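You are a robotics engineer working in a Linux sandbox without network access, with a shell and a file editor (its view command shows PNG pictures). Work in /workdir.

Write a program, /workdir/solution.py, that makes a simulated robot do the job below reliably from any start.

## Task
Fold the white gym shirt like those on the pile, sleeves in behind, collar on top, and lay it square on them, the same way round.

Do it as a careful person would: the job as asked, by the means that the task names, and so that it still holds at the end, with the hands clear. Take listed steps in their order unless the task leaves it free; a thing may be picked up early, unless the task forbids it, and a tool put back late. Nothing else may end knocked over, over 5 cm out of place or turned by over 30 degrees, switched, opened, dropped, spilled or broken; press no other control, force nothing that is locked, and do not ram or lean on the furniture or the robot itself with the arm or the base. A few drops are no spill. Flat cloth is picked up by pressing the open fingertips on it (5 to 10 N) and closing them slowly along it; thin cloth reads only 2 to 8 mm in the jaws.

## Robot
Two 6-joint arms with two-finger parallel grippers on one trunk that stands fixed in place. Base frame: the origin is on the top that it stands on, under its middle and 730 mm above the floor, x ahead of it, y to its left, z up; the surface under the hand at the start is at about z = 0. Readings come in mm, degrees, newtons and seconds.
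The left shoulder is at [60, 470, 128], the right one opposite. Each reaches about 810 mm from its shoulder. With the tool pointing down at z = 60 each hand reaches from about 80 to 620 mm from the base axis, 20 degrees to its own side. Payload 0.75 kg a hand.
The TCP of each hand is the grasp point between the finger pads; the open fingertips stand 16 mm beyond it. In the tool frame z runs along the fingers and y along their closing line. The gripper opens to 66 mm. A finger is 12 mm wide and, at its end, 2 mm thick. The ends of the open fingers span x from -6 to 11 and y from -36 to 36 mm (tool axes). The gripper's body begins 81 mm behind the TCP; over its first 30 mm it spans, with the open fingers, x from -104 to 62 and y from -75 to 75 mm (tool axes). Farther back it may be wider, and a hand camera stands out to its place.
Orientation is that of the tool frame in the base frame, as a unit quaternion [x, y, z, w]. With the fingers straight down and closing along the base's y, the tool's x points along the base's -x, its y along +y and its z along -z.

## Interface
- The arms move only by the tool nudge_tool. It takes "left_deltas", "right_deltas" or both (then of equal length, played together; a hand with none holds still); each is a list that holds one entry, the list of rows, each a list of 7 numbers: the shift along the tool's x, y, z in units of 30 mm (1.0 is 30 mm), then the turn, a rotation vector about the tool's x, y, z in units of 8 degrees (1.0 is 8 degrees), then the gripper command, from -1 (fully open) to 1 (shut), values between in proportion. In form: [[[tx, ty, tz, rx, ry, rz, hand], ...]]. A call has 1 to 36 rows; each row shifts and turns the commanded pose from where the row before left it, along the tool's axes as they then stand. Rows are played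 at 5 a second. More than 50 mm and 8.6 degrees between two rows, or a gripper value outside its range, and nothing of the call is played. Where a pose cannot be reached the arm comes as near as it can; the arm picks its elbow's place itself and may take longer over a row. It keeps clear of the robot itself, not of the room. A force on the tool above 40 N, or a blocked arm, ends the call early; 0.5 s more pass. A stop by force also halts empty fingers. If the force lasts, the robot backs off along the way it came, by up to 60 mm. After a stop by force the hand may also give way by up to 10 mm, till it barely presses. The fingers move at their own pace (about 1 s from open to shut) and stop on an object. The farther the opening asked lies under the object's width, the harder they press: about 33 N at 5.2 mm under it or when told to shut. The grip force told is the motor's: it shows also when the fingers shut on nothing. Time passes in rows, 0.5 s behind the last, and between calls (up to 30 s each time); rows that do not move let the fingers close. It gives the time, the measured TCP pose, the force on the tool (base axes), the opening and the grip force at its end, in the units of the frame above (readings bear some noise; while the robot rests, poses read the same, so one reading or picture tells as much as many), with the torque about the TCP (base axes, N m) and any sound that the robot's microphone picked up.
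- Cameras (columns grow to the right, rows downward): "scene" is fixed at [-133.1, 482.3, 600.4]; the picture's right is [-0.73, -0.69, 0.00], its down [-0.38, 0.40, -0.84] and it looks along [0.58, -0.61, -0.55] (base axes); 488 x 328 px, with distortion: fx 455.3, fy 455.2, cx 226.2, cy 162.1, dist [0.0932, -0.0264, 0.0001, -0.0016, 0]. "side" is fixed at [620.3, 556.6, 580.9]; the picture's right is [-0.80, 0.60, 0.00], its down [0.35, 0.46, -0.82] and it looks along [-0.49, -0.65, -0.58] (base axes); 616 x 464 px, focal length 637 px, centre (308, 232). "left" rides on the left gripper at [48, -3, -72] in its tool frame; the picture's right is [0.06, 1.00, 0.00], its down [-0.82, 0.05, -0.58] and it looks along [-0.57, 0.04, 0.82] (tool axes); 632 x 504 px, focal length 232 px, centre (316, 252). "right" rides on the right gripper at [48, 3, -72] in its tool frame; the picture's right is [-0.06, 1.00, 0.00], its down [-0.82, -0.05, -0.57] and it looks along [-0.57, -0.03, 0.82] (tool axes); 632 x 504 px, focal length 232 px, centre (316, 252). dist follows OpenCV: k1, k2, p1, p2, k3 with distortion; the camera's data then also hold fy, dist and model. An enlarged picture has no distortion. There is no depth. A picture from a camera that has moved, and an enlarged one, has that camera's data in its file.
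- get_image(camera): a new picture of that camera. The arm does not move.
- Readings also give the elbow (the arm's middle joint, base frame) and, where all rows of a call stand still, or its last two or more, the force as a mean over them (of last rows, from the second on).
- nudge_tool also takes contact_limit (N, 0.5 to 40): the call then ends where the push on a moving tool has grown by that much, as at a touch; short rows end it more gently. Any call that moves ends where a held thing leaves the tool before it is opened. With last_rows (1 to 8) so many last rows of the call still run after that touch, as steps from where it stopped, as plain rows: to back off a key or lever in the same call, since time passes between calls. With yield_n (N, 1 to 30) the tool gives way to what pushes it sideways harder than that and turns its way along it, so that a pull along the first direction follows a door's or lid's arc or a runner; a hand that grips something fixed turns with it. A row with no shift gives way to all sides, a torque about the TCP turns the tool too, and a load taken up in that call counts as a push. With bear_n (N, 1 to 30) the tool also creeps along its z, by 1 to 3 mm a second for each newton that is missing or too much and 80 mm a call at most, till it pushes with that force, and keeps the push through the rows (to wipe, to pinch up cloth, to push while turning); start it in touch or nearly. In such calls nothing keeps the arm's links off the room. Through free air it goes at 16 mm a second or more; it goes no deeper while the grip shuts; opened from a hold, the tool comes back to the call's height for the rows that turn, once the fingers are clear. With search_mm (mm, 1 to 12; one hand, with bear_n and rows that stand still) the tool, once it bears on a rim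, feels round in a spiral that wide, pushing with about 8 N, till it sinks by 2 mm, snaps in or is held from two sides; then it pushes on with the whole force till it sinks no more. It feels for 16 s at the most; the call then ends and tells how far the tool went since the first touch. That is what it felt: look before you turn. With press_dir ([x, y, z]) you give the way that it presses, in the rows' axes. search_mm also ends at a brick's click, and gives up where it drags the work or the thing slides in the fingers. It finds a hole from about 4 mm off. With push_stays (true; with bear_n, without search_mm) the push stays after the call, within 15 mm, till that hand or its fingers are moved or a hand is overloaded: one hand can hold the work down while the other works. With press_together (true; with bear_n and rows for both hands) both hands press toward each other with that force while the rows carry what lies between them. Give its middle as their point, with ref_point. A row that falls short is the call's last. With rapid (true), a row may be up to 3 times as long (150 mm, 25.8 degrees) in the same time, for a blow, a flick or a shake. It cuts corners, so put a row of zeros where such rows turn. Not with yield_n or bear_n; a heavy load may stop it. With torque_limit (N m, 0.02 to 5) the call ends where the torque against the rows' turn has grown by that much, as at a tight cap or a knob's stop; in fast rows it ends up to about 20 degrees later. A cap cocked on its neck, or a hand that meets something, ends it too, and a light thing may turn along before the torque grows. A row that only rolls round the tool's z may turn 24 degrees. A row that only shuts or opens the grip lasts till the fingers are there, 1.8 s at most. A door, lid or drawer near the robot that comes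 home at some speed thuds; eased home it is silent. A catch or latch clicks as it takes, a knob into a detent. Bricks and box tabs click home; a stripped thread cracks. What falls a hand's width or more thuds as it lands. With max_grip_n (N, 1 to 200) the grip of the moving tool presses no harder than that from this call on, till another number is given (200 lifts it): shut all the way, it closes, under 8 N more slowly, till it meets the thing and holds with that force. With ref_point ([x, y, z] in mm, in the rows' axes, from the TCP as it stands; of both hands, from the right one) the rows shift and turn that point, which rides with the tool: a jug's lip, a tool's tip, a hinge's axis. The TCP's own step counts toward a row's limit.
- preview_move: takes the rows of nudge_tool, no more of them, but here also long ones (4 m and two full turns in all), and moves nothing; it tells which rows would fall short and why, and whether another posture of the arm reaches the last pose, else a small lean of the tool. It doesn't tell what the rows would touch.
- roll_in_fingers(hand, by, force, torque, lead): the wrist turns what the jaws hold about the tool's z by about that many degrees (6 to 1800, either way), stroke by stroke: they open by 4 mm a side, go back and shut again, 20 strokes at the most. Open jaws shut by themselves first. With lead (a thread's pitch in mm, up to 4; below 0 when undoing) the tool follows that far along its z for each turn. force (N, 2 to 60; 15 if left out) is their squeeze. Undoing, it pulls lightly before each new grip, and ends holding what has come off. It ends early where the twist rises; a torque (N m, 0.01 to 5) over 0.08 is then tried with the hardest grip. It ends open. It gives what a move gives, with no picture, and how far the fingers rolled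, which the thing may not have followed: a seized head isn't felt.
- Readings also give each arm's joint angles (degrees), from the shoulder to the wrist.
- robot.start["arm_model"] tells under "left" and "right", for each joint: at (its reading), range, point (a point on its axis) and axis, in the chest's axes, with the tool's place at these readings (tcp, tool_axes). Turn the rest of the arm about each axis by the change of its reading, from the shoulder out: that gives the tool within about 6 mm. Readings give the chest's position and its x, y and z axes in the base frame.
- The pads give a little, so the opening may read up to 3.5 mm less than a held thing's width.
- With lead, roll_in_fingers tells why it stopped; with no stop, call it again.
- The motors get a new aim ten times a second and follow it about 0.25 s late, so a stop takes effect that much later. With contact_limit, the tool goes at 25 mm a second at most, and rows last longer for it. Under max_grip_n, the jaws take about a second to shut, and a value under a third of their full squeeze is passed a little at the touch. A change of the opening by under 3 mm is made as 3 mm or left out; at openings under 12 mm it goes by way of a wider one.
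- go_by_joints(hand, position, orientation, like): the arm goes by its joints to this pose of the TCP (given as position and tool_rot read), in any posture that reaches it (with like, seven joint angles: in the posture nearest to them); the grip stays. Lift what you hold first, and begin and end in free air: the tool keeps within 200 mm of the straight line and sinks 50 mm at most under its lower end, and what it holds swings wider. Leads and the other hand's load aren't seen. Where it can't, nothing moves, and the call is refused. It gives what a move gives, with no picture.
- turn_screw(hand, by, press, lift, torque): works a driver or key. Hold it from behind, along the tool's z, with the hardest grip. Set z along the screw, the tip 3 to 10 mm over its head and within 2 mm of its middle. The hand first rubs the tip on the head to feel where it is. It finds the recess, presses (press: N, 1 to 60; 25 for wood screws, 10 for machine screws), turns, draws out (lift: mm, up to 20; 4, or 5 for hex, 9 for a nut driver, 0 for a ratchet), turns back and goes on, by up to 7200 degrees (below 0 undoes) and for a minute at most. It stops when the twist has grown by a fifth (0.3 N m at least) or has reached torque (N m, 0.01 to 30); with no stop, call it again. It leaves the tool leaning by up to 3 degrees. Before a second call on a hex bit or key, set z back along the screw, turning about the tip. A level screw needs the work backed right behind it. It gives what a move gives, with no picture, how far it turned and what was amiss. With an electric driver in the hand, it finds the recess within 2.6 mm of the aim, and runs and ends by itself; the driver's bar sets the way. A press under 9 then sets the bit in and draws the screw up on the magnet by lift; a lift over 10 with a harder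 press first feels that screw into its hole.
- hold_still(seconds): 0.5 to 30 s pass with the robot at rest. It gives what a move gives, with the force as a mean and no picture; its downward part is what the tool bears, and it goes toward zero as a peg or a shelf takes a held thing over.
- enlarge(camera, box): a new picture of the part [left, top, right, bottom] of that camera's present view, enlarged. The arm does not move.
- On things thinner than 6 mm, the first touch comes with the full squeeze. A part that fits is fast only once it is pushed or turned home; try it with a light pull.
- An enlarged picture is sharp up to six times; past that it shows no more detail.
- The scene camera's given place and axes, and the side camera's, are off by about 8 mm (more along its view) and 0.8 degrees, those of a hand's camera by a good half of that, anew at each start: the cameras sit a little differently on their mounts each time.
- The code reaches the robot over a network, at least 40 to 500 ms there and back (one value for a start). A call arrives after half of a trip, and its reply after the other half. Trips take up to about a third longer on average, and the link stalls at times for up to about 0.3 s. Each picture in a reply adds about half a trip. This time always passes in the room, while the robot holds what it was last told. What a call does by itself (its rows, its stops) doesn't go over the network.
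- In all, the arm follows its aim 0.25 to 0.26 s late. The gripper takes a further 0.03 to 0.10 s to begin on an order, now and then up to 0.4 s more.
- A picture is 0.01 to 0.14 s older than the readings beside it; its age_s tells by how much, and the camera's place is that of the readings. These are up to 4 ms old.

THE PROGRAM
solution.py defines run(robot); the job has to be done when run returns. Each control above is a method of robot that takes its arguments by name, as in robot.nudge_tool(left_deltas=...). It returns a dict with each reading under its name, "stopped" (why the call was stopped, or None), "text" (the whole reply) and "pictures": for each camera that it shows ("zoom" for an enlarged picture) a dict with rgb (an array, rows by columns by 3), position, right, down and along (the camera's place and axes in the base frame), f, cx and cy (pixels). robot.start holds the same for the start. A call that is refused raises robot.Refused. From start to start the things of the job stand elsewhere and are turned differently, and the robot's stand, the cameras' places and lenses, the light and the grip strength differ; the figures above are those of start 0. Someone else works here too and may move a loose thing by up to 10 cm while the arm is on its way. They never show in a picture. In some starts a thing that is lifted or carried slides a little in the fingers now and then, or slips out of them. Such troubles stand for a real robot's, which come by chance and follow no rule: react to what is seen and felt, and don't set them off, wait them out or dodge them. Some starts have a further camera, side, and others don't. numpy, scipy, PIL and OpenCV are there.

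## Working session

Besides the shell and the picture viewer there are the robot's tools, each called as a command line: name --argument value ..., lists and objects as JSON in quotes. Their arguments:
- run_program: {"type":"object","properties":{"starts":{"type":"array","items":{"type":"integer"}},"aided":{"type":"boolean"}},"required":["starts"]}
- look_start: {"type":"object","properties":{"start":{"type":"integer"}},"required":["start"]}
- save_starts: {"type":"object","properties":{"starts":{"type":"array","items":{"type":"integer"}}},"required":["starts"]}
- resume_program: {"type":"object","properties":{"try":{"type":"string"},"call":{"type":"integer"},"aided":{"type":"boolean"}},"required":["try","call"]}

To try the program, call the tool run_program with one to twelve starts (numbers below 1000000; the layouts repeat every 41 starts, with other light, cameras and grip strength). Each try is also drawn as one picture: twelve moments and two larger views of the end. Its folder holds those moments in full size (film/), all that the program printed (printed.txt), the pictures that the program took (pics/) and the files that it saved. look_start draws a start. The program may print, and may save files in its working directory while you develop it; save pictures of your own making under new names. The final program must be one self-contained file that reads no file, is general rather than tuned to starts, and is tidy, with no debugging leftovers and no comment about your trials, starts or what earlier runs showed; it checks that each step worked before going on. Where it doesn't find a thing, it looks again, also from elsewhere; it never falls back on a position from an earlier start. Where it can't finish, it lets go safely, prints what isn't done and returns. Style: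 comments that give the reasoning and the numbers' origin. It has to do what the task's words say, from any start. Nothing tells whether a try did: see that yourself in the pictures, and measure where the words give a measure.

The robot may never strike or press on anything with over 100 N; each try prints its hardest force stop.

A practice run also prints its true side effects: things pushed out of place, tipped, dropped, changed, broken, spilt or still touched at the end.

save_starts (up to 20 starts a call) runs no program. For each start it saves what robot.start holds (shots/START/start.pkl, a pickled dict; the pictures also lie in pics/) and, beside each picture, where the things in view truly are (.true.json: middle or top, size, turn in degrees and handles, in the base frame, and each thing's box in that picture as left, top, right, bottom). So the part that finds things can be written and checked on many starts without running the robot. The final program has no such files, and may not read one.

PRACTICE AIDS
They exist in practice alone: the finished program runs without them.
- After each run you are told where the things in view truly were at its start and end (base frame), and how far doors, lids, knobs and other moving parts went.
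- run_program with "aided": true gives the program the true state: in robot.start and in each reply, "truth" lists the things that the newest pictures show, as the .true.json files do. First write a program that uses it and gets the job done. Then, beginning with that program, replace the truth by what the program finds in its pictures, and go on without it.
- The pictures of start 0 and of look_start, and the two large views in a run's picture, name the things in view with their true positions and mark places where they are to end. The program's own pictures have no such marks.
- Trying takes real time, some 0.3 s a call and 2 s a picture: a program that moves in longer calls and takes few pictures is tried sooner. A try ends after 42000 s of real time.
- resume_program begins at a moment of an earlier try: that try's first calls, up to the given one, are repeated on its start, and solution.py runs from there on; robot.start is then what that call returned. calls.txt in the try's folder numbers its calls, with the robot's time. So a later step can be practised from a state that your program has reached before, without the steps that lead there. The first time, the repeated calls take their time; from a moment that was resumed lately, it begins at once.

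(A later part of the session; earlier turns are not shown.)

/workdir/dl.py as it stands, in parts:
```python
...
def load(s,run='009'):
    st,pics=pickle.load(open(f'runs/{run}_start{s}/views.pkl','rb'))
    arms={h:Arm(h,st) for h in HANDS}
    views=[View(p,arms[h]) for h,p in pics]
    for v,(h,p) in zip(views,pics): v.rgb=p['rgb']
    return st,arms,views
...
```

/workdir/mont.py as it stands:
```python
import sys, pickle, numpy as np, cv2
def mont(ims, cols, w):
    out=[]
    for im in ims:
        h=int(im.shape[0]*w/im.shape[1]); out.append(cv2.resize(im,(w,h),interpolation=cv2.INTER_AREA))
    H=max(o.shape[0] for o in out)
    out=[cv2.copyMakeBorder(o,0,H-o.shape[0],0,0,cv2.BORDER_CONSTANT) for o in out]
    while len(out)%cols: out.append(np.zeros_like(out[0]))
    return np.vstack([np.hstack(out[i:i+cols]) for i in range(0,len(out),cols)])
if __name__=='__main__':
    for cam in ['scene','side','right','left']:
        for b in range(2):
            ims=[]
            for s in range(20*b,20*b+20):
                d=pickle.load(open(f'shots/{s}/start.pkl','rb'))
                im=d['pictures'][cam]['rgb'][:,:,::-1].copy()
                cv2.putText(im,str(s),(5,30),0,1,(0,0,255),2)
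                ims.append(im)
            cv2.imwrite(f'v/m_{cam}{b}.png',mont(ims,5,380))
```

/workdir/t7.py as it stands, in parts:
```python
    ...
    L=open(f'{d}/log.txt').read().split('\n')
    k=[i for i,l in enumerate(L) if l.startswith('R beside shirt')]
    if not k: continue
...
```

View /workdir/v/show.png

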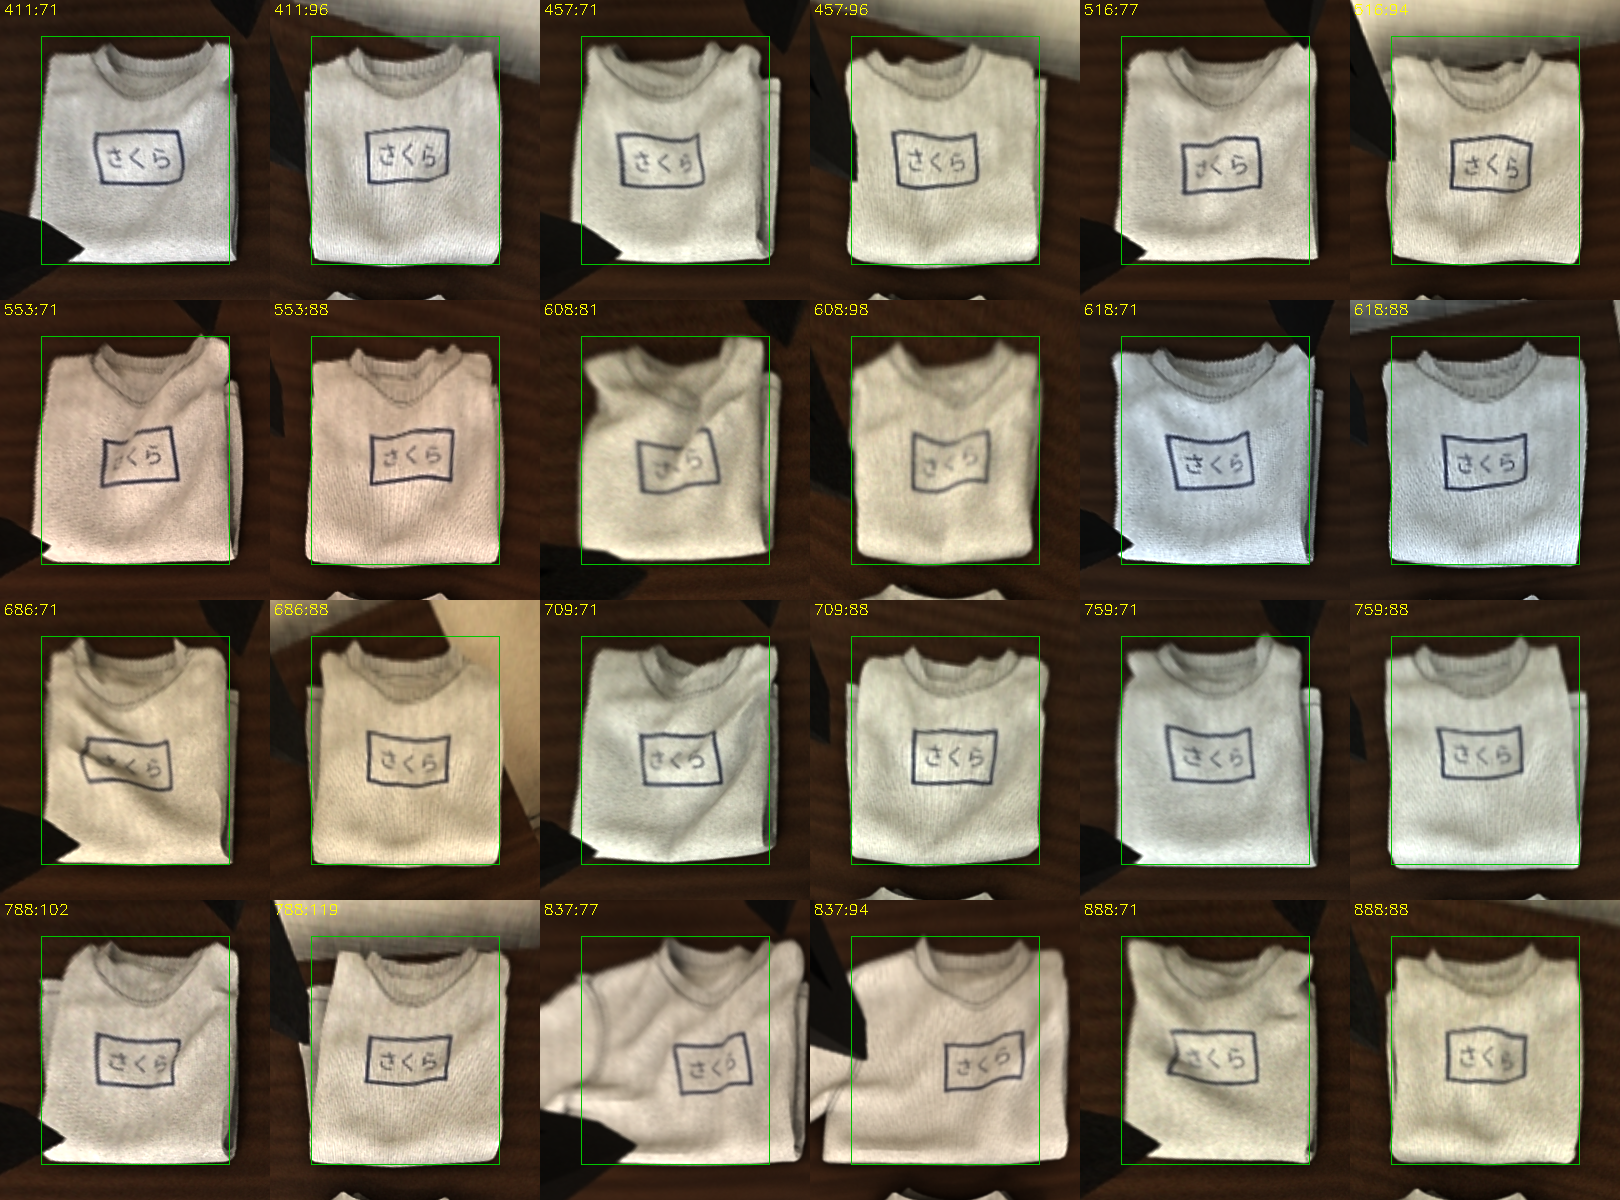

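```bash
cd /workdir; head -1 t_.py; for d in runs/024_start* runs/02[5-9]_start* runs/03[0-7]_start*; do echo $d $(cat $d/printed.txt | cut -c1-250); grep -E "^R (beside|end) " $d/log.txt | grep -vE "beside shirt" | sed 's/  */ /g' | cut -c1-170 | tr '\n' '|' | sed -e 's/R end//g; s/R beside/B/g; s/turn//g'; echo; done; python3 - <<'E'
import json,glob
print(json.dumps(json.load(open(glob.glob('/workdir/shots/411/pics/*scene.true.json')[0])))[:2500])
E
```

```text
X=dict(pin=24,pinv=3,path=[[("s-12",85,8)],[("s-30",108,15),("r-30",108,20),("e+100",85,20),("e+40",72,15)],[("e-4",62,0)],[("e+14",54,0)]]); print(X)
runs/024_start411 {'xspread': 3}
B pile 31.0 [-6. -1.]  0.6|B pile 10.0 [ 6. -4.]  -2.4| shirt c [-10. -0.] 53.0 corners [[91, 92, 57], [-105, 93, 49], [-110, -85, 64], [94, -95, 72]] top 78.0 neck [102. -10.] 43.0| pile 31.0 [-6. -1.]  0.6| pile 10.0 [ 6. -4.]  -2.4|
runs/024_start457 {'sweep': 10, 'dip': 4}
B pile 31.0 [-9. -2.]  0.1|B pile 10.0 [ 4. -5.]  -1.9| shirt c [-50. -3.] 54.0 corners [[59, 85, 59], [-135, 94, 57], [-152, -79, 57], [38, -108, 53]] top 78.0 neck [59. 7.] 45.0| pile 31.0 [-35. -2.]  0.1| pile 10.0 [-22. -5.]  -1.9|
runs/024_start516 {'crise': 0.45, 'lift': 78, 'tipout': 9}
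B pile 31.0 [-1. 10.]  1.5|B pile 10.0 [10. -1.]  -0.5| shirt c [-10. 7.] 54.0 corners [[-102, 97, 50], [-108, -81, 54], [79, -92, 73], [96, 102, 52]] top 82.0 neck [91. -2.] 49.0| pile 31.0 [-10. 8.]  1.5| pile 10.0 [ 7. -1.]  -0.5|
runs/024_start553 {'crise': 0.65, 'lift': 95, 'dip': 4, 'tipout': 9}
B pile 31.0 [-5. 3.]  1.3|B pile 10.0 [9. 1.]  -1.7| shirt c [-14. 2.] 54.0 corners [[93, 90, 56], [-104, 99, 45], [-109, -84, 49], [96, -90, 61]] top 75.0 neck [100. -8.] 43.0| pile 31.0 [-5. 3.]  1.3| pile 10.0 [9. 1.]  -1.7|
runs/024_start608 {'dip': 4, 'tipout': 9, 'pinv': -5}
B pile 31.0 [-1. 3.]  1.4|B pile 10.0 [11. -3.]  -1.6| shirt c [-6. -4.] 54.0 corners [[111, 84, 37], [-92, 92, 56], [-116, -76, 50], [76, -113, 64]] top 79.0 neck [ 93. -26.] 49.0| pile 31.0 [-1. 3.]  1.4| pile 10.0 [11. -3.]  -1.6|
runs/024_start618 {'sweep': 10, 'tipout': 9, 'xnudge': (-15, 0, -40, 3)}
B pile 31.0 [9. 3.]  1.1|B pile 10.0 [ 20. -11.]  -0.9| shirt c [ 2. -8.] 54.0 corners [[-91, 90, 55], [-97, -83, 52], [82, -123, 55], [107, 80, 43]] top 83.0 neck [104. -21.] 46.0| pile 31.0 [9. 3.]  1.1| pile 10.0 [ 20. -11.]  -0.9|
runs/024_start686 {'crise': 0.45, 'sweep': 10, 'dip': 4, 'xnudge': (0, 15, 0, 3)}
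B pile 31.0 [-5. -3.]  0.2|B pile 10.0 [ 2. -6.]  -2.8| shirt c [-15. -9.] 54.0 corners [[-100, 88, 47], [-125, -80, 52], [72, -114, 61], [88, 86, 51]] top 82.0 neck [ 92. -21.] 43.0| pile 31.0 [-6. -3.]  0.2| pile 10.0 [ 2. -6.]  -2.8|
runs/024_start709 {'xnudge': (15, 0, 40, 4)}
B pile 31.0 [-11. -0.]  0.2|B pile 10.0 [ 3. -3.]  -1.8| shirt c [-20. -5.] 54.0 corners [[86, 90, 43], [-104, 95, 51], [-125, -77, 62], [60, -125, 51]] top 82.0 neck [ 77. -39.] 46.0| pile 31.0 [-12. -0.]  0.2| pile 10.0 [ 3. -3.]  -1.8|
runs/024_start759 {'crise': 0.65, 'sweep': 10, 'pinv': -5, 'xspread': 3}
B pile 31.0 [-3. -1.]  0.6|B pile 10.0 [ 8. -14.]  -1.4| shirt c [-24. -5.] 53.0 corners [[-110, 93, 64], [-132, -83, 52], [81, -101, 46], [97, 73, 60]] top 74.0 neck [ 95. -10.] 43.0| pile 31.0 [-3. -1.]  0.6| pile 10.0 [ 8. -14.]  -1.4|
runs/024_start788 {'lift': 78, 'dip': 4, 'tipout': 9, 'xnudge': (0, -15, 50, 2)}
B pile 31.0 [-1. 1.]  0.9|B pile 10.0 [ 9. -11.]  -2.1| shirt c [-4. 8.] 52.0 corners [[-109, 92, 47], [-89, -84, 70], [97, -91, 63], [77, 121, 27]] top 76.0 neck [109. 5.] 43.0| pile 31.0 [-1. 1.]  0.9| pile 10.0 [ 9. -11.]  -2.1|
runs/024_start837 {'crise': 0.45, 'lift': 95, 'pinv': -5, 'tipout': 9}
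B pile 31.0 [-3. -2.]  0.7|B pile 10.0 [ 9. -16.]  -2.3| shirt c [-1. 2.] 47.0 corners [[1, 184, 2], [-84, 139, 8], [-85, -116, 52], [112, -102, 69]] top 76.0 neck [110. -10.] 42.0| pile 31.0 [-3. -2.]  0.7| pile 10.0 [ 9. -16.]  -2.3|
runs/024_start888 {'crows': 10, 'dip': 4, 'xspread': 5}
B pile 31.0 [ 1. -0.]  1.7|B pile 10.0 [14. -1.]  -1.3| shirt c [-39. 1.] 53.0 corners [[55, 101, 42], [-137, 92, 56], [-137, -83, 56], [56, -101, 57]] top 77.0 neck [66. -6.] 43.0| pile 31.0 [-43. -3.]  4.7| pile 10.0 [-1. -3.]  0.7|
runs/025_start709
 shirt c [-16. -7.] 55.0 corners [[-98, 94, 52], [-119, -81, 68], [61, -128, 48], [90, 86, 54]] top 84.0 neck [ 82. -41.] 46.0| pile 31.0 [-11. -0.]  0.2| pile 10.0 [ 3. -3.]  -1.8| shirt c [-15. -7.] 54.0 corners [[-98, 94, 52], [-122, -79, 63], [62, -128, 46], [90, 86, 54]] top 80.0 neck [ 82. -41.] 46.0| pile 31.0 [-11. -0.]  0.2| pile 10.0 [ 3. -3.]  -1.8|
runs/026_start618
 shirt c [-5. -1.] 55.0 corners [[-101, 91, 48], [-98, -83, 50], [94, -102, 63], [93, 97, 60]] top 82.0 neck [104. 3.] 45.0| pile 31.0 [9. 3.]  1.1| pile 10.0 [ 20. -11.]  -0.9| shirt c [-5. -1.] 54.0 corners [[-101, 91, 48], [-98, -83, 50], [95, -102, 62], [94, 98, 59]] top 80.0 neck [104. 3.] 45.0| pile 31.0 [9. 3.]  1.1| pile 10.0 [ 20. -11.]  -0.9|
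runs/027_start709 {'pin': 18}

runs/028_start709 {'whole': 1, 'drags': [(10, 0, 28, 8, 4)]}
 shirt c [-6. -0.] 55.0 corners [[92, 96, 41], [-96, 94, 62], [-101, -80, 72], [82, -111, 66]] top 82.0 neck [ 94. -32.] 50.0| pile 31.0 [-36. -1.]  1.2| pile 10.0 [ 3. -3.]  -1.8| shirt c [-6. -0.] 54.0 corners [[92, 96, 39], [-96, 94, 51], [-101, -79, 70], [83, -111, 64]] top 81.0 neck [ 95. -32.] 50.0| pile 31.0 [-36. -1.]  1.2| pile 10.0 [ 3. -3.]  -1.8| shirt c [-4. 7.] 54.0 corners [[91, 100, 37], [-99, 96, 60], [-94, -79, 63], [91, -89, 58]] top 82.0 neck [ 93. -23.] 49.0| pile 31.0 [-36. -1.]  1.2| pile 10.0 [ 3. -3.]  -1.8|
runs/029_start709 {'whole': 1, 'pin': 20, 'pinv': 9}
 shirt c [-1. 11.] 48.0 corners [[89, 102, 24], [-105, 93, 52], [-86, -84, 69], [109, -81, 40]] top 77.0 neck [94. 4.] 9.0| pile 31.0 [-87. -7.]  9.2| pile 10.0 [-32. -5.]  3.2| shirt c [-0. 11.] 47.0 corners [[68, 119, 11], [-105, 93, 52], [-87, -83, 68], [108, -83, 34]] top 76.0 neck [93. 5.] 8.0| pile 31.0 [-87. -7.]  9.2| pile 10.0 [-32. -5.]  3.2|
runs/030_start709 {'pin': 18, 'pinv': 3, 'path': [[('s-12', 85, 8)], [('s-30', 108, 15), ('r-30', 108, 20)], [('e+100', 85, 25), ('e+40', 72, 25)], [('e', 62, 25)]]}
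 shirt c [-0. -4.] 54.0 corners [[94, 97, 49], [-92, 92, 55], [-100, -83, 64], [82, -119, 54]] top 82.0 neck [ 98. -27.] 44.0| pile 31.0 [-11. -0.]  0.2| pile 10.0 [ 3. -3.]  -1.8|
runs/031_start618 {'pin': 18, 'pinv': 3, 'path': [[('s-12', 85, 8)], [('s-30', 108, 15), ('r-30', 108, 20)], [('e+100', 85, 25), ('e+40', 72, 25)], [('e', 62, 25)]]}
 shirt c [14. 1.] 54.0 corners [[-87, 91, 60], [-80, -85, 53], [117, -93, 61], [114, 95, 68]] top 80.0 neck [126. 9.] 39.0| pile 31.0 [9. 3.]  1.1| pile 10.0 [ 20. -11.]  -0.9|
runs/032_start709 {'pin': 18, 'pinv': 3, 'path': [[('s-12', 85, 8)], [('s-30', 108, 15), ('r-30', 112, 20)], [('e+100', 112, 20), ('e+30', 105, 20)], [('e+8', 85, 20), ('e', 62, 20)]]}
 shirt c [-2. -4.] 55.0 corners [[90, 99, 50], [-97, 89, 55], [-103, -82, 60], [86, -119, 56]] top 84.0 neck [104. -25.] 41.0| pile 31.0 [-11. -0.]  0.2| pile 10.0 [ 3. -3.]  -1.8|
runs/033_start618 {'pin': 18, 'pinv': 3, 'path': [[('s-12', 85, 8)], [('s-30', 108, 15), ('r-30', 112, 20)], [('e+100', 112, 20), ('e+30', 105, 20)], [('e+8', 85, 20), ('e', 62, 20)]]}
 shirt c [12. -2.] 54.0 corners [[-91, 87, 60], [-84, -86, 53], [119, -94, 70], [112, 94, 68]] top 80.0 neck [127. 7.] 40.0| pile 31.0 [9. 3.]  1.1| pile 10.0 [ 20. -11.]  -0.9|
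runs/034_start709 {'pin': 24, 'pinv': 3, 'path': [[('s-12', 85, 8)], [('s-30', 108, 15), ('r-30', 112, 20), ('e+100', 112, 20), ('e+30', 105, 20)], [('e+6', 102, 20)]]}
 shirt c [-16. -2.] 55.0 corners [[73, 102, 51], [-112, 86, 61], [-121, -74, 62], [82, -113, 57]] top 90.0 neck [ 92. -22.] 43.0| pile 31.0 [-11. -0.]  0.2| pile 10.0 [ 3. -3.]  -1.8|
runs/035_start618 {'pin': 24, 'pinv': 3, 'path': [[('s-12', 85, 8)], [('s-30', 108, 15), ('r-30', 112, 20), ('e+100', 112, 20), ('e+30', 105, 20)], [('e+6', 102, 20)]]}
 shirt c [6. 1.] 55.0 corners [[-99, 78, 54], [-93, -75, 52], [114, -93, 64], [106, 102, 66]] top 94.0 neck [121. 13.] 43.0| pile 31.0 [9. 3.]  1.1| pile 10.0 [ 20. -11.]  -0.9|
runs/036_start709 {'pin': 24, 'pinv': 3, 'path': [[('s-12', 85, 8)], [('s-30', 108, 15), ('r-30', 108, 20), ('e+100', 85, 20), ('e+40', 72, 15)], [('e-4', 62, 0)], [('e+14', 54, 0)]]}
 shirt c [-14. -3.] 54.0 corners [[79, 98, 53], [-108, 91, 52], [-115, -82, 68], [78, -116, 60]] top 79.0 neck [ 91. -23.] 43.0| pile 31.0 [-11. -0.]  0.2| pile 10.0 [ 3. -3.]  -1.8|
runs/037_start618 {'pin': 24, 'pinv': 3, 'path': [[('s-12', 85, 8)], [('s-30', 108, 15), ('r-30', 108, 20), ('e+100', 85, 20), ('e+40', 72, 15)], [('e-4', 62, 0)], [('e+14', 54, 0)]]}
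 shirt c [3. 1.] 54.0 corners [[-99, 90, 57], [-90, -87, 53], [109, -90, 64], [99, 99, 68]] top 78.0 neck [116. 11.] 43.0| pile 31.0 [9. 3.]  1.1| pile 10.0 [ 20. -11.]  -0.9|
{"time_s": 0.0, "things": [{"name": "white gym shirt", "centre": [416.0, 35.0, 2.0], "corners": [[488.0, 302.0, 3.0], [161.0, 162.0, 2.0], [214.0, -167.0, 2.0], [570.0, -195.0, 3.0]], "top_z": 10.0, "own_corners": [[214.0, -167.0, 2.0], [161.0, 162.0, 2.0], [488.0, 302.0, 3.0], [570.0, -195.0, 3.0]], "lies_open": 1.0, "neck": [616.0, 68.0, 2.0], "box": [148, 150, 408, 339]}, {"name": "peg basket", "centre": [312.0, 470.0, 35.0], "size": [110.0, 200.0, 70.0], "yaw": -90.0, "tilt": 0, "foot_top_z": [0.0, 70.0], "box": [97, 90, 197, 164]}, {"name": "folded gym shirt", "centre": [399.0, -407.0, 31.0], "size": [189.0, 229.0, 21.0], "yaw": -75.0, "tilt": 0, "foot_top_z": [21.0, 42.0]}, {"name": "folded gym shirt", "centre": [413.0, -406.0, 10.0], "size": [189.0, 229.0, 21.0], "yaw": -78.0, "tilt": 0, "foot_top_z": [-2.0, 22.0]}]}
```

```bash
cd /workdir; for d in runs/024_start*; do echo $d $(grep -E "^nearest|^lack|shove|^given|^beside" $d/log.txt | sed -E 's/([0-9]\.[0-9])[0-9]+/\1/g; s/  */ /g' | tr '\n' '|'); done; echo; sed 's/  */ /g' runs/024_start457/log.txt | grep -A14 "^shove" | cut -c1-200; for d in runs/024_start*; do echo $d $(grep -E "^R beside shirt" $d/log.txt | sed 's/  */ /g'); done
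```

```text
runs/024_start411 lack 16.3|shove 119.8 88.5 28 20 -1|beside [-25.4 355.8] -18.7|lack -23.0|beside [ 7.8 -7. ] 2.7|nearest -105.1 15 0|given 66 [-0.4 0.8 2.1]|nearest -98.0 15 0|given 78 [0.4 2. 3. ]|nearest -99.1 15 0|no shove|
runs/024_start457 lack 9.4|shove 119.9 95.4 28 20 -1|beside [-40.1 341.1] -21.8|lack -20.0|beside [ 8.9 -7.5] 2.1|nearest -105.9 15 0|given 66 [-0.3 0.8 2. ]|nearest -98.7 15 0|given 76 [0.1 1.7 2.6]|nearest -99.6 15 0|shove -111.6 -83.8 16 0 1|
runs/024_start516 lack -15.5|beside [-264.9 314.4] 16.6|lack -16.4|beside [ 8.3 -1. ] 2.7|nearest -103.6 30 0|given 83 [10.8 12. 13.2]|nearest -107.7 30 0|given 81 [13.6 15.5 16.8]|nearest -111.2 30 0|shove -127.8 -112.3 28 20 1|
runs/024_start553 lack -161.0|beside [ 11.5 311.6] -16.0|lack -165.8|beside [ 6.3 -7.6] 1.8|nearest -105.8 -12 0|given 7 [-3.2 -2.8 -2.5]|nearest -97.8 0 0|given 32 [-1.5 -0.6 0.4]|nearest -97.8 0 0|
runs/024_start608 lack -255.1|beside [91.8 70.3] -34.3|lack -255.0|beside [3. 9.4] 3.5|nearest -102.6 30 0|given 68 [1.1 1.8 2.8]|nearest -96.4 30 0|given 72 [2.4 3.5 4.5]|nearest -98.1 30 0|
runs/024_start618 lack -66.0|beside [-152.4 467.3] 7.9|lack -66.5|beside [10.8 -5.3] -2.1|nearest -106.6 15 0|given 86 [0.4 2.3 3.5]|nearest -100.8 15 0|given 78 [1.1 3. 4.1]|nearest -101.6 15 0|
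runs/024_start686 lack -65.1|beside [-277.7 461.6] 17.6|lack -67.8|beside [16. -9.6] -1.6|nearest -107.1 30 0|given 81 [0.4 1.5 2.1]|nearest -100.6 30 0|given 79 [2.3 3.6 4.3]|nearest -102.7 30 0|
runs/024_start709 lack -129.7|beside [ 1.9 183.1] -16.5|lack -133.5|beside [3.6 0.6] 3.7|nearest -103.6 30 0|given 92 [3.6 4.6 5.4]|nearest -100.3 30 0|given 82 [3.9 5.2 6.1]|nearest -100.9 30 0|
runs/024_start759 lack -134.8|beside [-104.6 275.5] 8.5|lack -138.1|beside [ 5.9 -5.3] -3.4|nearest -110.8 30 0|given 85 [1.8 3.2 4.1]|nearest -106.0 30 0|given 77 [3.5 4.6 5.6]|nearest -107.4 30 0|
runs/024_start788 lack -12.7|beside [-170.7 288.1] -1.5|lack -15.1|beside [8. 1.9] 3.8|nearest -105.7 30 0|given 91 [1.4 2.5 3.2]|nearest -100.2 30 0|given 85 [2.2 3.5 4.3]|nearest -101.1 30 0|
runs/024_start837 lack -332.1|beside [ 41.6 321.6] 0.9|lack -332.3|beside [ 2.2 -1.5] -0.5|nearest -107.5 30 0|given 79 [1.8 2.9 3.6]|nearest -102.4 30 0|given 78 [4.4 4.8 5.3]|nearest -104.3 30 0|
runs/024_start888 lack -76.1|beside [-21.1 332.9] -18.2|lack -81.2|beside [ 6.3 -7.5] 2.9|nearest -103.9 15 0|given 12 [35.1 35.4 35.7]|nearest -131.3 0 0|given 18 [39.1 39.7 40.5]|nearest -135.6 0 0|no shove|

shove 119.95451993381252 95.47163769721845 28 20 -1
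 #83 nudge_tool rows=14 {} t=136.0 (+4.1) wall=2383
 r tip [ 555.7 -365.7 64.3] err [ 3.9 2. 19.2] rot [ 0.3 -1.7 0.6] F [1.5 1.2 0.7] w 65.9
 #84 nudge_tool rows=3 {} t=137.4 (+1.4) wall=2386
 r tip [ 557. -366.8 7.1] err [ 1.8 0. -2.3] rot [-0. -0.3 0.2] F [2.3 0.5 2.8] w 65.9
 #85 nudge_tool rows=5 {'bear_n': 2.0} t=139.0 (+1.6) wall=2390
 r tip [ 556.1 -367.1 3.7] err [-0.9 -0.4 -3.4] rot [-0.1 0.2 -0.1] F [2.9 0.2 7.4] w 65.9
 #86 nudge_tool rows=5 {'bear_n': 2.0} t=140.8 (+1.8) wall=2397
 r tip [ 503. -378.1 3.3] err [ 2.3 1.9 -0.2] rot [-0.4 1.5 -0.1] F [10.6 2.6 1.6] w 65.9
 #87 nudge_tool rows=3 {} t=142.1 (+1.3) wall=2401
 r tip [ 510.7 -377.6 60.1] err [-3.7 -0.9 -9.7] rot [-0.4 1.5 -0.4] F [-0.8 -0.2 -3. ] w 65.9
 #88 nudge_tool rows=15 {} t=145.8 (+3.7) wall=2409
 r tip [ 396.7 -398.1 298.5] err [-3.2 -3.6 8.4] rot [ 0.4 -1.3 -0.5] F [6.9 1.8 5.7] w 65.9
 #89 pic right [[581, -11, 10], [556, -94, 9], [517, 3, 12], [501, -79, 11]] [598.0, -28.0, 2.0] 35.0
pile [ 402.3 -404.1 13.7] -> [ 376.9 -410.4 14.5]
--
shove -111.64078797374539 -83.80690285058269 16 0 1
 #115 nudge_tool rows=16 {} t=185.7 (+4.1) wall=3652
 r tip [ 256.5 -442.1 57.5] err [ 9. 2.8 12.3] rot [-0.1 -1.8 -0.5] F [-0.2 -0.4 3.1] w 65.9
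 #116 nudge_tool rows=3 {} t=187.0 (+1.3) wall=3693
 r tip [ 246.6 -445.3 9.7] err [-1.1 -0.3 -0.2] rot [-0.2 -0. 0.4] F [0.5 0.1 3.3] w 65.9
 #117 nudge_tool rows=5 {'bear_n': 2.0} t=188.7 (+1.7) wall=3757
 r tip [ 246.7 -445.4 6.9] err [ 0.1 0. -2.8] rot [ 0.1 0.1 -0. ] F [0.5 0.1 2.9] w 65.9
 #118 nudge_tool rows=5 {'bear_n': 2.0} t=190.3 (+1.6) wall=3820
 r tip [ 246.6 -445.1 5.1] err [-0.1 0.3 -1.8] rot [-0. 0. 0.] F [0.3 0.1 2.8] w 65.9
 #119 nudge_tool rows=5 {'bear_n': 2.0} t=192.0 (+1.7) wall=3876
 r tip [ 246.6 -445.2 2.5] err [-0.1 0. -2.6] rot [-0. 0. -0.] F [0.1 1.2 3.8] w 65.9
 #120 nudge_tool rows=4 {'bear_n': 2.0} t=193.2 (+1.2) wall=3910 stopped in row 3 (right hand): the force on the tool passed its limit at 50 N (the readings are from after the stop); the commanded pos
 r tip [ 249.3 -444.4 1.3] err [-40.9 -10.9 -0.8] rot [-0.5 1.8 -3.2] F [2.1 1.7 5.6] w 65.8
 #121 nudge_tool rows=3 {} t=194.5 (+1.3) wall=3943
 r tip [ 270. -437.8 64.4] err [-6.6 -0.5 -5.4] rot [-0.2 0.9 0.3] F [ 0.4 -0.8 -4.6] w 65.9
runs/024_start411 R beside shirt c [243. -9.] 11.0 corners [[345, 90, 8], [140, 77, 22], [149, -106, 3], [364, -94, 11]] top 38.0 neck [362. -7.] 2.0
runs/024_start457 R beside shirt c [242. -10.] 12.0 corners [[339, 95, 2], [145, 83, 18], [150, -103, 16], [353, -94, 6]] top 35.0 neck [354. 14.] 2.0
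runs/024_start516 R beside shirt c [253. 17.] 11.0 corners [[149, 98, 24], [160, -85, 9], [364, -73, 8], [336, 124, 15]] top 37.0 neck [358. 22.] 2.0
runs/024_start553 R beside shirt c [244. -5.] 12.0 corners [[346, 93, 10], [146, 91, 18], [149, -101, 11], [363, -88, 7]] top 36.0 neck [362. -4.] 2.0
runs/024_start608 R beside shirt c [245. 14.] 12.0 corners [[333, 119, 2], [143, 92, 27], [154, -76, 25], [358, -70, 13]] top 37.0 neck [352. 19.] 2.0
runs/024_start618 R beside shirt c [261. -1.] 11.0 corners [[163, 96, 22], [160, -86, 14], [369, -100, 5], [361, 105, 9]] top 35.0 neck [376. 9.] 2.0
runs/024_start686 R beside shirt c [251. -15.] 11.0 corners [[158, 84, 12], [150, -100, 23], [352, -110, 0], [369, 69, 10]] top 32.0 neck [370. -16.] 2.0
runs/024_start709 R beside shirt c [237. -2.] 12.0 corners [[338, 87, 8], [134, 88, 19], [149, -94, 32], [350, -99, 4]] top 37.0 neck [349. -9.] 2.0
runs/024_start759 R beside shirt c [248. -0.] 11.0 corners [[153, 96, 6], [140, -92, 11], [367, -82, 11], [364, 93, 9]] top 31.0 neck [370. 4.] 2.0
runs/024_start788 R beside shirt c [248. 2.] 10.0 corners [[322, 124, 2], [145, 93, 15], [159, -93, 11], [361, -95, 11]] top 33.0 neck [366. -5.] 2.0
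runs/024_start837 R beside shirt c [245. -2.] 8.0 corners [[143, 128, 12], [147, -118, 14], [357, -119, 2], [266, 207, 5]] top 31.0 neck [363. -23.] 2.0
runs/024_start888 R beside shirt c [250. -3.] 12.0 corners [[351, 93, 12], [149, 84, 15], [154, -97, 12], [367, -90, 8]] top 30.0 neck [364. 6.] 2.0
```

```bash
cd /workdir; cat mock.py; cat rw.py; sed 's/  */ /g' runs/037_start618/log.txt | cut -c1-200
```

```text
# kinematic dry run of the job on surveyed layouts
import sys,pickle,time,io,contextlib
exec(''.join(open(f).read() for f in ('p1_core.py','p2_vision.py','p3_plan.py','p4_job.py')))
np.set_printoptions(precision=0,suppress=True,linewidth=200)
SV=pickle.load(open('v/survey.pkl','rb'))
import glob,json
for n in range(40):
    if n in SV: continue
    th={}
    for f in glob.glob(f'shots/{n}/pics/*.true.json'):
        for t in json.load(open(f))['things']: th[(t['name'],tuple(t['centre']))]=t
    t=[t for t in th.values() if 'neck' in t][0]; oc=np.array(t['own_corners'])[:,:2]; o=(oc[0]+oc[1])/2
    p=max((t for t in th.values() if t['name'].startswith('folded')),key=lambda t:t['centre'][2]); bk=[t for t in th.values() if 'basket' in t['name']][0]['centre']
    top=plan_mask(np.array([(-60,-560),(735,-560),(735,660),(-60,660.)])); fx=np.where(top,0,600.)
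    fx[plan_mask(np.array([(-100,-55),(100,-55),(100,55),(-100,55.)])+bk[:2])]=80; fx[np.linalg.norm(PLAN_POINTS,axis=2)<55]=600
    for y in (470,-470): fx[np.linalg.norm(PLAN_POINTS-(60,y),axis=2)<110]=80
    SV[n]=(np.r_[o,bearing((oc[2]+oc[3])/2-o)],T_SHIRT,np.r_[p['centre'][:2],p['yaw']+90],np.array([221,180.]),fx,top,None)
SVT=plan_mask(np.array([(-60,-560),(735,-560),(735,660),(-60,660.)]))[:,100].sum()
class Bot:
    def __init__(s,st):
        s.start=dict(st); s.p={h:(np.array(st[h+'_position'],float),Rotation.from_quat(st[h+'_tool_rot']).as_matrix()) for h in HANDS}; s.t=0; s.arms={h:Arm(h,st) for h in HANDS}; s.job=None
    def preview_move(s,right_deltas):
        p,R=s.p['right']; bad=False; assert len(right_deltas[0])<=36
        for r in right_deltas[0]:
            r=np.array(r); p,R=(p+R@r[:3]*30,R@cv2.Rodrigues(np.radians(r[3:6]*8))[0]); t=p+16*R[:,2]
            o=t[:2]-(60,-470); d=np.linalg.norm(o); o=o/d; tilt=np.degrees(np.arcsin(R[:2,2]@o)); rad=min(abs(R[:2,1]@o)*1.3,1)
            lim=np.interp(t[2],(15,60),[rad*np.interp(tilt,(-20,-10,0,15,30),a)+(1-rad)*np.interp(tilt,(-20,-10,0,15,30),b) for a,b in (((147,158,169,205,229),(114,124,137,175,213)),((143,147,156,170,193),(118,118,123,131,157)))])
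            bad|=d<lim
        s.t+=.3
        return {'text':'fall short' if bad else 'ok'}
    def nudge_tool(s,**kw):
        rows={h:kw[h+'_deltas'][0] for h in HANDS if h+'_deltas' in kw}; n=len(next(iter(rows.values()))); assert n<=36 and all(len(r)==n for r in rows.values())
        sl={h:99 for h in HANDS}; gap=999; hg=999; head=999; post=999
        for k in range(n):
            for h,r in rows.items():
                r=np.array(r[k]); assert np.linalg.norm(r[:3])*30<=50*(1+2*('rapid' in kw)) and np.linalg.norm(r[3:6])*8<=8.6*(1+2*('rapid' in kw)),(h,k,r)
                p,R=s.p[h]; s.p[h]=(p+R@r[:3]*30,R@cv2.Rodrigues(np.radians(r[3:6]*8))[0])
            T={h:(s.p[h][0]+16*s.p[h][1][:,2],s.p[h][1]) for h in HANDS}
            for h in rows:
                sl[h]=min(sl[h],s.arms[h].slack(*T[h]))
                if hasattr(s.job,'table'): head=min(head,s.job.table.headroom(*T[h]))
                post=min(post,np.linalg.norm(s.arms[h].spine(T[h])[:,:2],axis=1).min())
            gap=min(gap,np.linalg.norm(s.arms['left'].spine(T['left'])[:,None]-s.arms['right'].spine(T['right']),axis=2).min()); hg=min(hg,hand_gap(T['left'],T['right']))
        s.t+=n*.2+.8
        bad=min(sl.values())<0 or gap<170 or hg<0 or head<-30 or post<110
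        if bad or V: print('   %s call rows %d slack %.0f %.0f gap %.0f handgap %.0f head %.0f post %.0f t=%.0f'%('!!' if bad else '  ',n,sl['left'],sl['right'],gap,hg,head,post,s.t))
        if 'bear_n' in kw:
            for h in rows: p,R=s.p[h]; s.p[h]=(p+R[:,2]*(p[2]+16*R[2,2]-2-abs(R[2,1])*max(0,(1-rows[h][-1][6])*16.5))/-R[2,2],R)
        o={'stopped':None,'text':''}
        for h in HANDS: o.update({h+'_position':s.p[h][0],h+'_tool_rot':Rotation.from_matrix(s.p[h][1]).as_quat(),h+'_grip_width':3.})
        return o
def survey(self):
    for stop in SURVEY: self.rig.travel({h: (np.array(tip, float), tool(yaw, lean), OPEN) for h, (tip, yaw, lean) in stop.items()})
    self.pose,self.half,self.pile,self.size,fixed,top,_=SV[s]
    fixed=np.where(~top&(PLAN_POINTS[...,0]<680),1.,fixed)
    fixed=fixed.copy()
    bk=[t for f in glob.glob(f'shots/{s}/pics/*.true.json') for t in json.load(open(f))['things'] if 'basket' in t['name']][0]['centre']; far=bk[0]+438
    if top[:,100].sum()==SVT: top=plan_mask(np.array([(-60,-620),(far,-620),(far,660),(-60,660.)])); fixed=np.where((fixed==80)|(PLAN_POINTS[...,0]<200)&(fixed==600),fixed,np.where(top,0,np.where(PLAN_POINTS[...,0]>far-60,600.,1.)))
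    self.table=Table.__new__(Table); self.table.far=far; self.table.fixed=fixed; self.table.top=top; self.table.set_pile(place(self.pile, pile_outline(self.half, *self.size)))
class FV:
    cloth=table=None
    def sample(s,a,b): return np.zeros(1)
def lap(self):
    self.rig.travel({'right':self.over_pile()})
    if hasattr(self,'sh'): self.set_pile(np.r_[place(self.pile,(self.sh,0)),self.pile[2]]); del self.sh
_sh=Job.shove
def shove(self,a,b): r=_sh(self,a,b); self.sh=b-self.size[0]/2; return r
Job.shove=shove
Job.look_at_pile=lap; Job.given_way=lambda s:5.; Job.report=lambda *a:None
Job.survey=survey; Job.snap=lambda self,h:[FV()]; Job.measure=lambda *a:True; Job.dev=lambda *a:None; Job.offsets=lambda s,p,r:{h:np.zeros(2) for h in p}; Job.finish=lambda s:None
_pp=plan_path
def plan_path(table,polygon,a,b):
    p=_pp(table,polygon,a,b); print('   room',np.array([table.room(place(q,along_outline(polygon,10))).min() for q in p])[::2]); return p
V=len(sys.argv)>2 and sys.argv[2]=='v'
ns={}; exec(open('variants.py').read(),ns); P0=dict(P)
for s in (map(int,sys.argv[1].split(',')) if len(sys.argv)>1 else range(40)):
    P.update(P0); P.update(ns.get('ALL',{})); P.update(ns['VAR'].get(s,{})); print('==',s); b=Bot(pickle.load(open(f'shots/{s}/start.pkl','rb'))); t=time.process_time(); run(b); print('cpu %.1f sim %.0f'%(time.process_time()-t,b.t))
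# rw.py dir:sel,sel dir:sel ... cols -> rectified top views on the pile from any runs
import sys,pickle,glob
exec(''.join(open(f).read() for f in ('p1_core.py','p2_vision.py')))
from mont import mont
ims=[]
for a in sys.argv[1:-1]:
    d,sel=a.split(':'); d=glob.glob(f'runs/{d}*')[0]
    st,err,pics=pickle.load(open(f'{d}/views.pkl','rb')); arm=Arm('right',st if 'arm_model' in st and 'right' in st['pictures'] else pickle.load(open(f"shots/{d.split('start')[1]}/start.pkl",'rb'))); arm.errors=err['right']
    for q in sel.split(','):
        n,cam,p,J,T=[p for p in pics if p[1]=='right'][int(q)]
        rgb=cv2.imdecode(p['rgb'],1); v=View(dict(p,rgb=rgb),arm)
        g=np.stack(np.meshgrid(np.arange(170,-170,-1.),np.arange(170,-170,-1.),indexing='ij'),-1)
        im=v.sample(rgb,np.dstack([place(J['pile'],g),np.full(g.shape[:2],58)]))
        im=np.clip(im*235./np.percentile(im,97),0,255)/255; im=(255*im**1.4).astype(np.uint8)[...,::-1].copy()
        cv2.rectangle(im,(170-94,170-114),(170+94,170+114),(0,200,0),1); cv2.putText(im,f'{d[5:]}:{n}',(3,14),0,0.5,(0,255,255),1); ims.append(im)
cv2.imwrite('v/show.png',mont(ims,int(sys.argv[-1]),340))
state 618
 #1 hold_still rows=0 {'seconds': 0.5} t=141.5 (+141.5) wall=2
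 #2 nudge_tool rows=8 {} t=143.7 (+2.2) wall=6
 r tip [ 474.1 -466.8 80.6] err [-0.3 3. 3.7] rot [-0.2 -0.1 0.4] F [0.6 0.5 1.6] w 35.8
 #3 pic right [[664, -466, 10], [642, -546, 8], [622, -461, 6], [604, -538, 14]] [691.0, -497.0, 2.0] 35.0
 hover right [-3.9 -6.6] 0.82
 #4 nudge_tool rows=3 {} t=145.0 (+1.3) wall=12
 r tip [ 474.4 -467.7 21.5] err [ 2.5 1.6 -0.5] rot [-0. -0.2 0.2] F [1.2 0.8 2.7] w 35.8
 #5 nudge_tool rows=5 {'bear_n': 7.0} t=146.5 (+1.5) wall=39
 r tip [ 475.5 -468.3 6.3] err [ 1. -0.4 -15.2] rot [ 0.1 -0.1 -0.1] F [1.6 0.3 2.5] w 35.8
 outer finger higher by -0.2
 #6 nudge_tool rows=6 {'bear_n': 7.0} t=148.3 (+1.8) wall=81
 r tip [ 491.1 -470.7 4.4] err [-2.1 1. -1.8] rot [ 0.5 -0.1 0.2] F [-7.6 0. 10.2] w 4.5
PINCH {'right': 4.5}
 #7 pic right [[660, -465, 10], [639, -546, 8], [618, -460, 6], [601, -537, 13]] [687.0, -496.0, 2.0] 35.0
TIP [174.1 3.2] 4.415209947935182
R pinched shirt c [259. 0.] 11.0 corners [[160, 87, 22], [156, -81, 5], [365, -99, 6], [358, 104, 11]] top 35.0 neck [372. 9.] 2.0
R pinched pile 10.0 [ 20. -11.] turn -0.9
R pinched pile 31.0 [9. 3.] turn 1.1
 #8 nudge_tool rows=3 {} t=149.6 (+1.3) wall=109
 r tip [ 481.4 -470.4 66.9] err [ 2.2 -1.5 -18.5] rot [-0.2 1.8 -0.4] F [ 6.9 -0.8 -1. ] w 3.8
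 #9 pic right [[654, -464, 10], [632, -545, 8], [612, -459, 6], [595, -536, 14]] [681.0, -495.0, 2.0] 80.0
TIP [164.5 1.9] 66.92445702377438
R leg0 shirt c [252. -1.] 20.0 corners [[157, 89, 48], [154, -82, 42], [357, -99, 7], [351, 103, 15]] top 80.0 neck [365. 9.] 2.0
R leg0 pile 31.0 [9. 3.] turn 1.1
R leg0 pile 10.0 [ 20. -11.] turn -0.9
 #10 nudge_tool rows=11 {} t=152.5 (+2.9) wall=171
 r tip [ 264.4 -432.9 79.7] err [ 2.6 -1.5 8.1] rot [-0.4 -1.8 0.1] F [4.7 1.1 0.2] w 3.8
 #11 pic right [[461, -436, 42], [444, -510, 42], [422, -427, 51], [401, -505, 58]] [470.0, -462.0, 22.0] 92.0
TIP [-55.8 4.7] 79.67182815926546
R leg1 shirt c [52. -0.] 56.0 corners [[-47, 90, 58], [-43, -85, 55], [156, -85, 60], [151, 90, 60]] top 92.0 neck [152. 8.] 22.0
R leg1 pile 31.0 [9. 3.] turn 1.1
R leg1 pile 10.0 [ 20. -11.] turn -0.9
 #12 nudge_tool rows=4 {} t=154.0 (+1.5) wall=206
 r tip [ 214. -423. 60.9] err [-4.3 1.2 -1.1] rot [ 0.2 -0.1 0.2] F [-3.7 0.1 -2.3] w 3.6
 #13 pic right [[412, -427, 51], [398, -499, 49], [373, -417, 49], [352, -495, 57]] [435.0, -454.0, 43.0] 85.0
TIP [-107.1 6.5] 60.87579829709904
R leg2 shirt c [2. 1.] 54.0 corners [[-99, 93, 54], [-90, -88, 53], [95, -92, 45], [99, 93, 43]] top 85.0 neck [116. 11.] 43.0
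R leg2 pile 31.0 [9. 3.] turn 1.1
R leg2 pile 10.0 [ 20. -11.] turn -0.9
 #14 nudge_tool rows=1 {} t=154.9 (+0.9) wall=230
 r tip [ 234.7 -426.5 53.1] err [-1.4 0.4 -1.1] rot [ 0.1 0.8 -0.4] F [-4.4 -0.5 -0.3] w 3.8
 #15 pic right [[412, -426, 51], [398, -499, 49], [373, -417, 49], [353, -496, 56]] [435.0, -454.0, 43.0] 78.0
TIP [-86.1 6.3] 53.09432501972242
R leg3 shirt c [4. 1.] 54.0 corners [[-98, 88, 64], [-90, -87, 54], [109, -90, 63], [99, 99, 69]] top 78.0 neck [116. 11.] 43.0
R leg3 pile 31.0 [9. 3.] turn 1.1
R leg3 pile 10.0 [ 20. -11.] turn -0.9
 #16 nudge_tool rows=4 {} t=156.8 (+1.9) wall=284
 r tip [ 234.9 -427.1 103.8] err [-0.6 -0.4 -4.4] rot [-0.6 0.6 0.5] F [ 0.5 0.7 -4.3] w 29.8
 #17 nudge_tool rows=12 {} t=159.7 (+2.9) wall=297
 l tip [380. 0.1 173.7] err [1.5 6.5 3.7] rot [ 0.8 -0.1 0.2] F [-4.3 4.6 -0.9] w 66.0
 r tip [ 318.3 -438. 295.2] err [-2. -1.7 5.3] rot [ 0.6 -0.7 -0.2] F [-4.2 -0.9 -4.6] w 65.8
 #18 pic left
 #19 pic right [[412, -427, 51], [398, -499, 49], [373, -417, 49], [353, -496, 57]] [435.0, -454.0, 43.0] 78.0
R end shirt c [3. 1.] 54.0 corners [[-99, 90, 57], [-90, -87, 53], [109, -90, 64], [99, 99, 68]] top 78.0 neck [116. 11.] 43.0
R end pile 31.0 [9. 3.] turn 1.1
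R end pile 10.0 [ 20. -11.] turn -0.9
END t=160 wall=300
```

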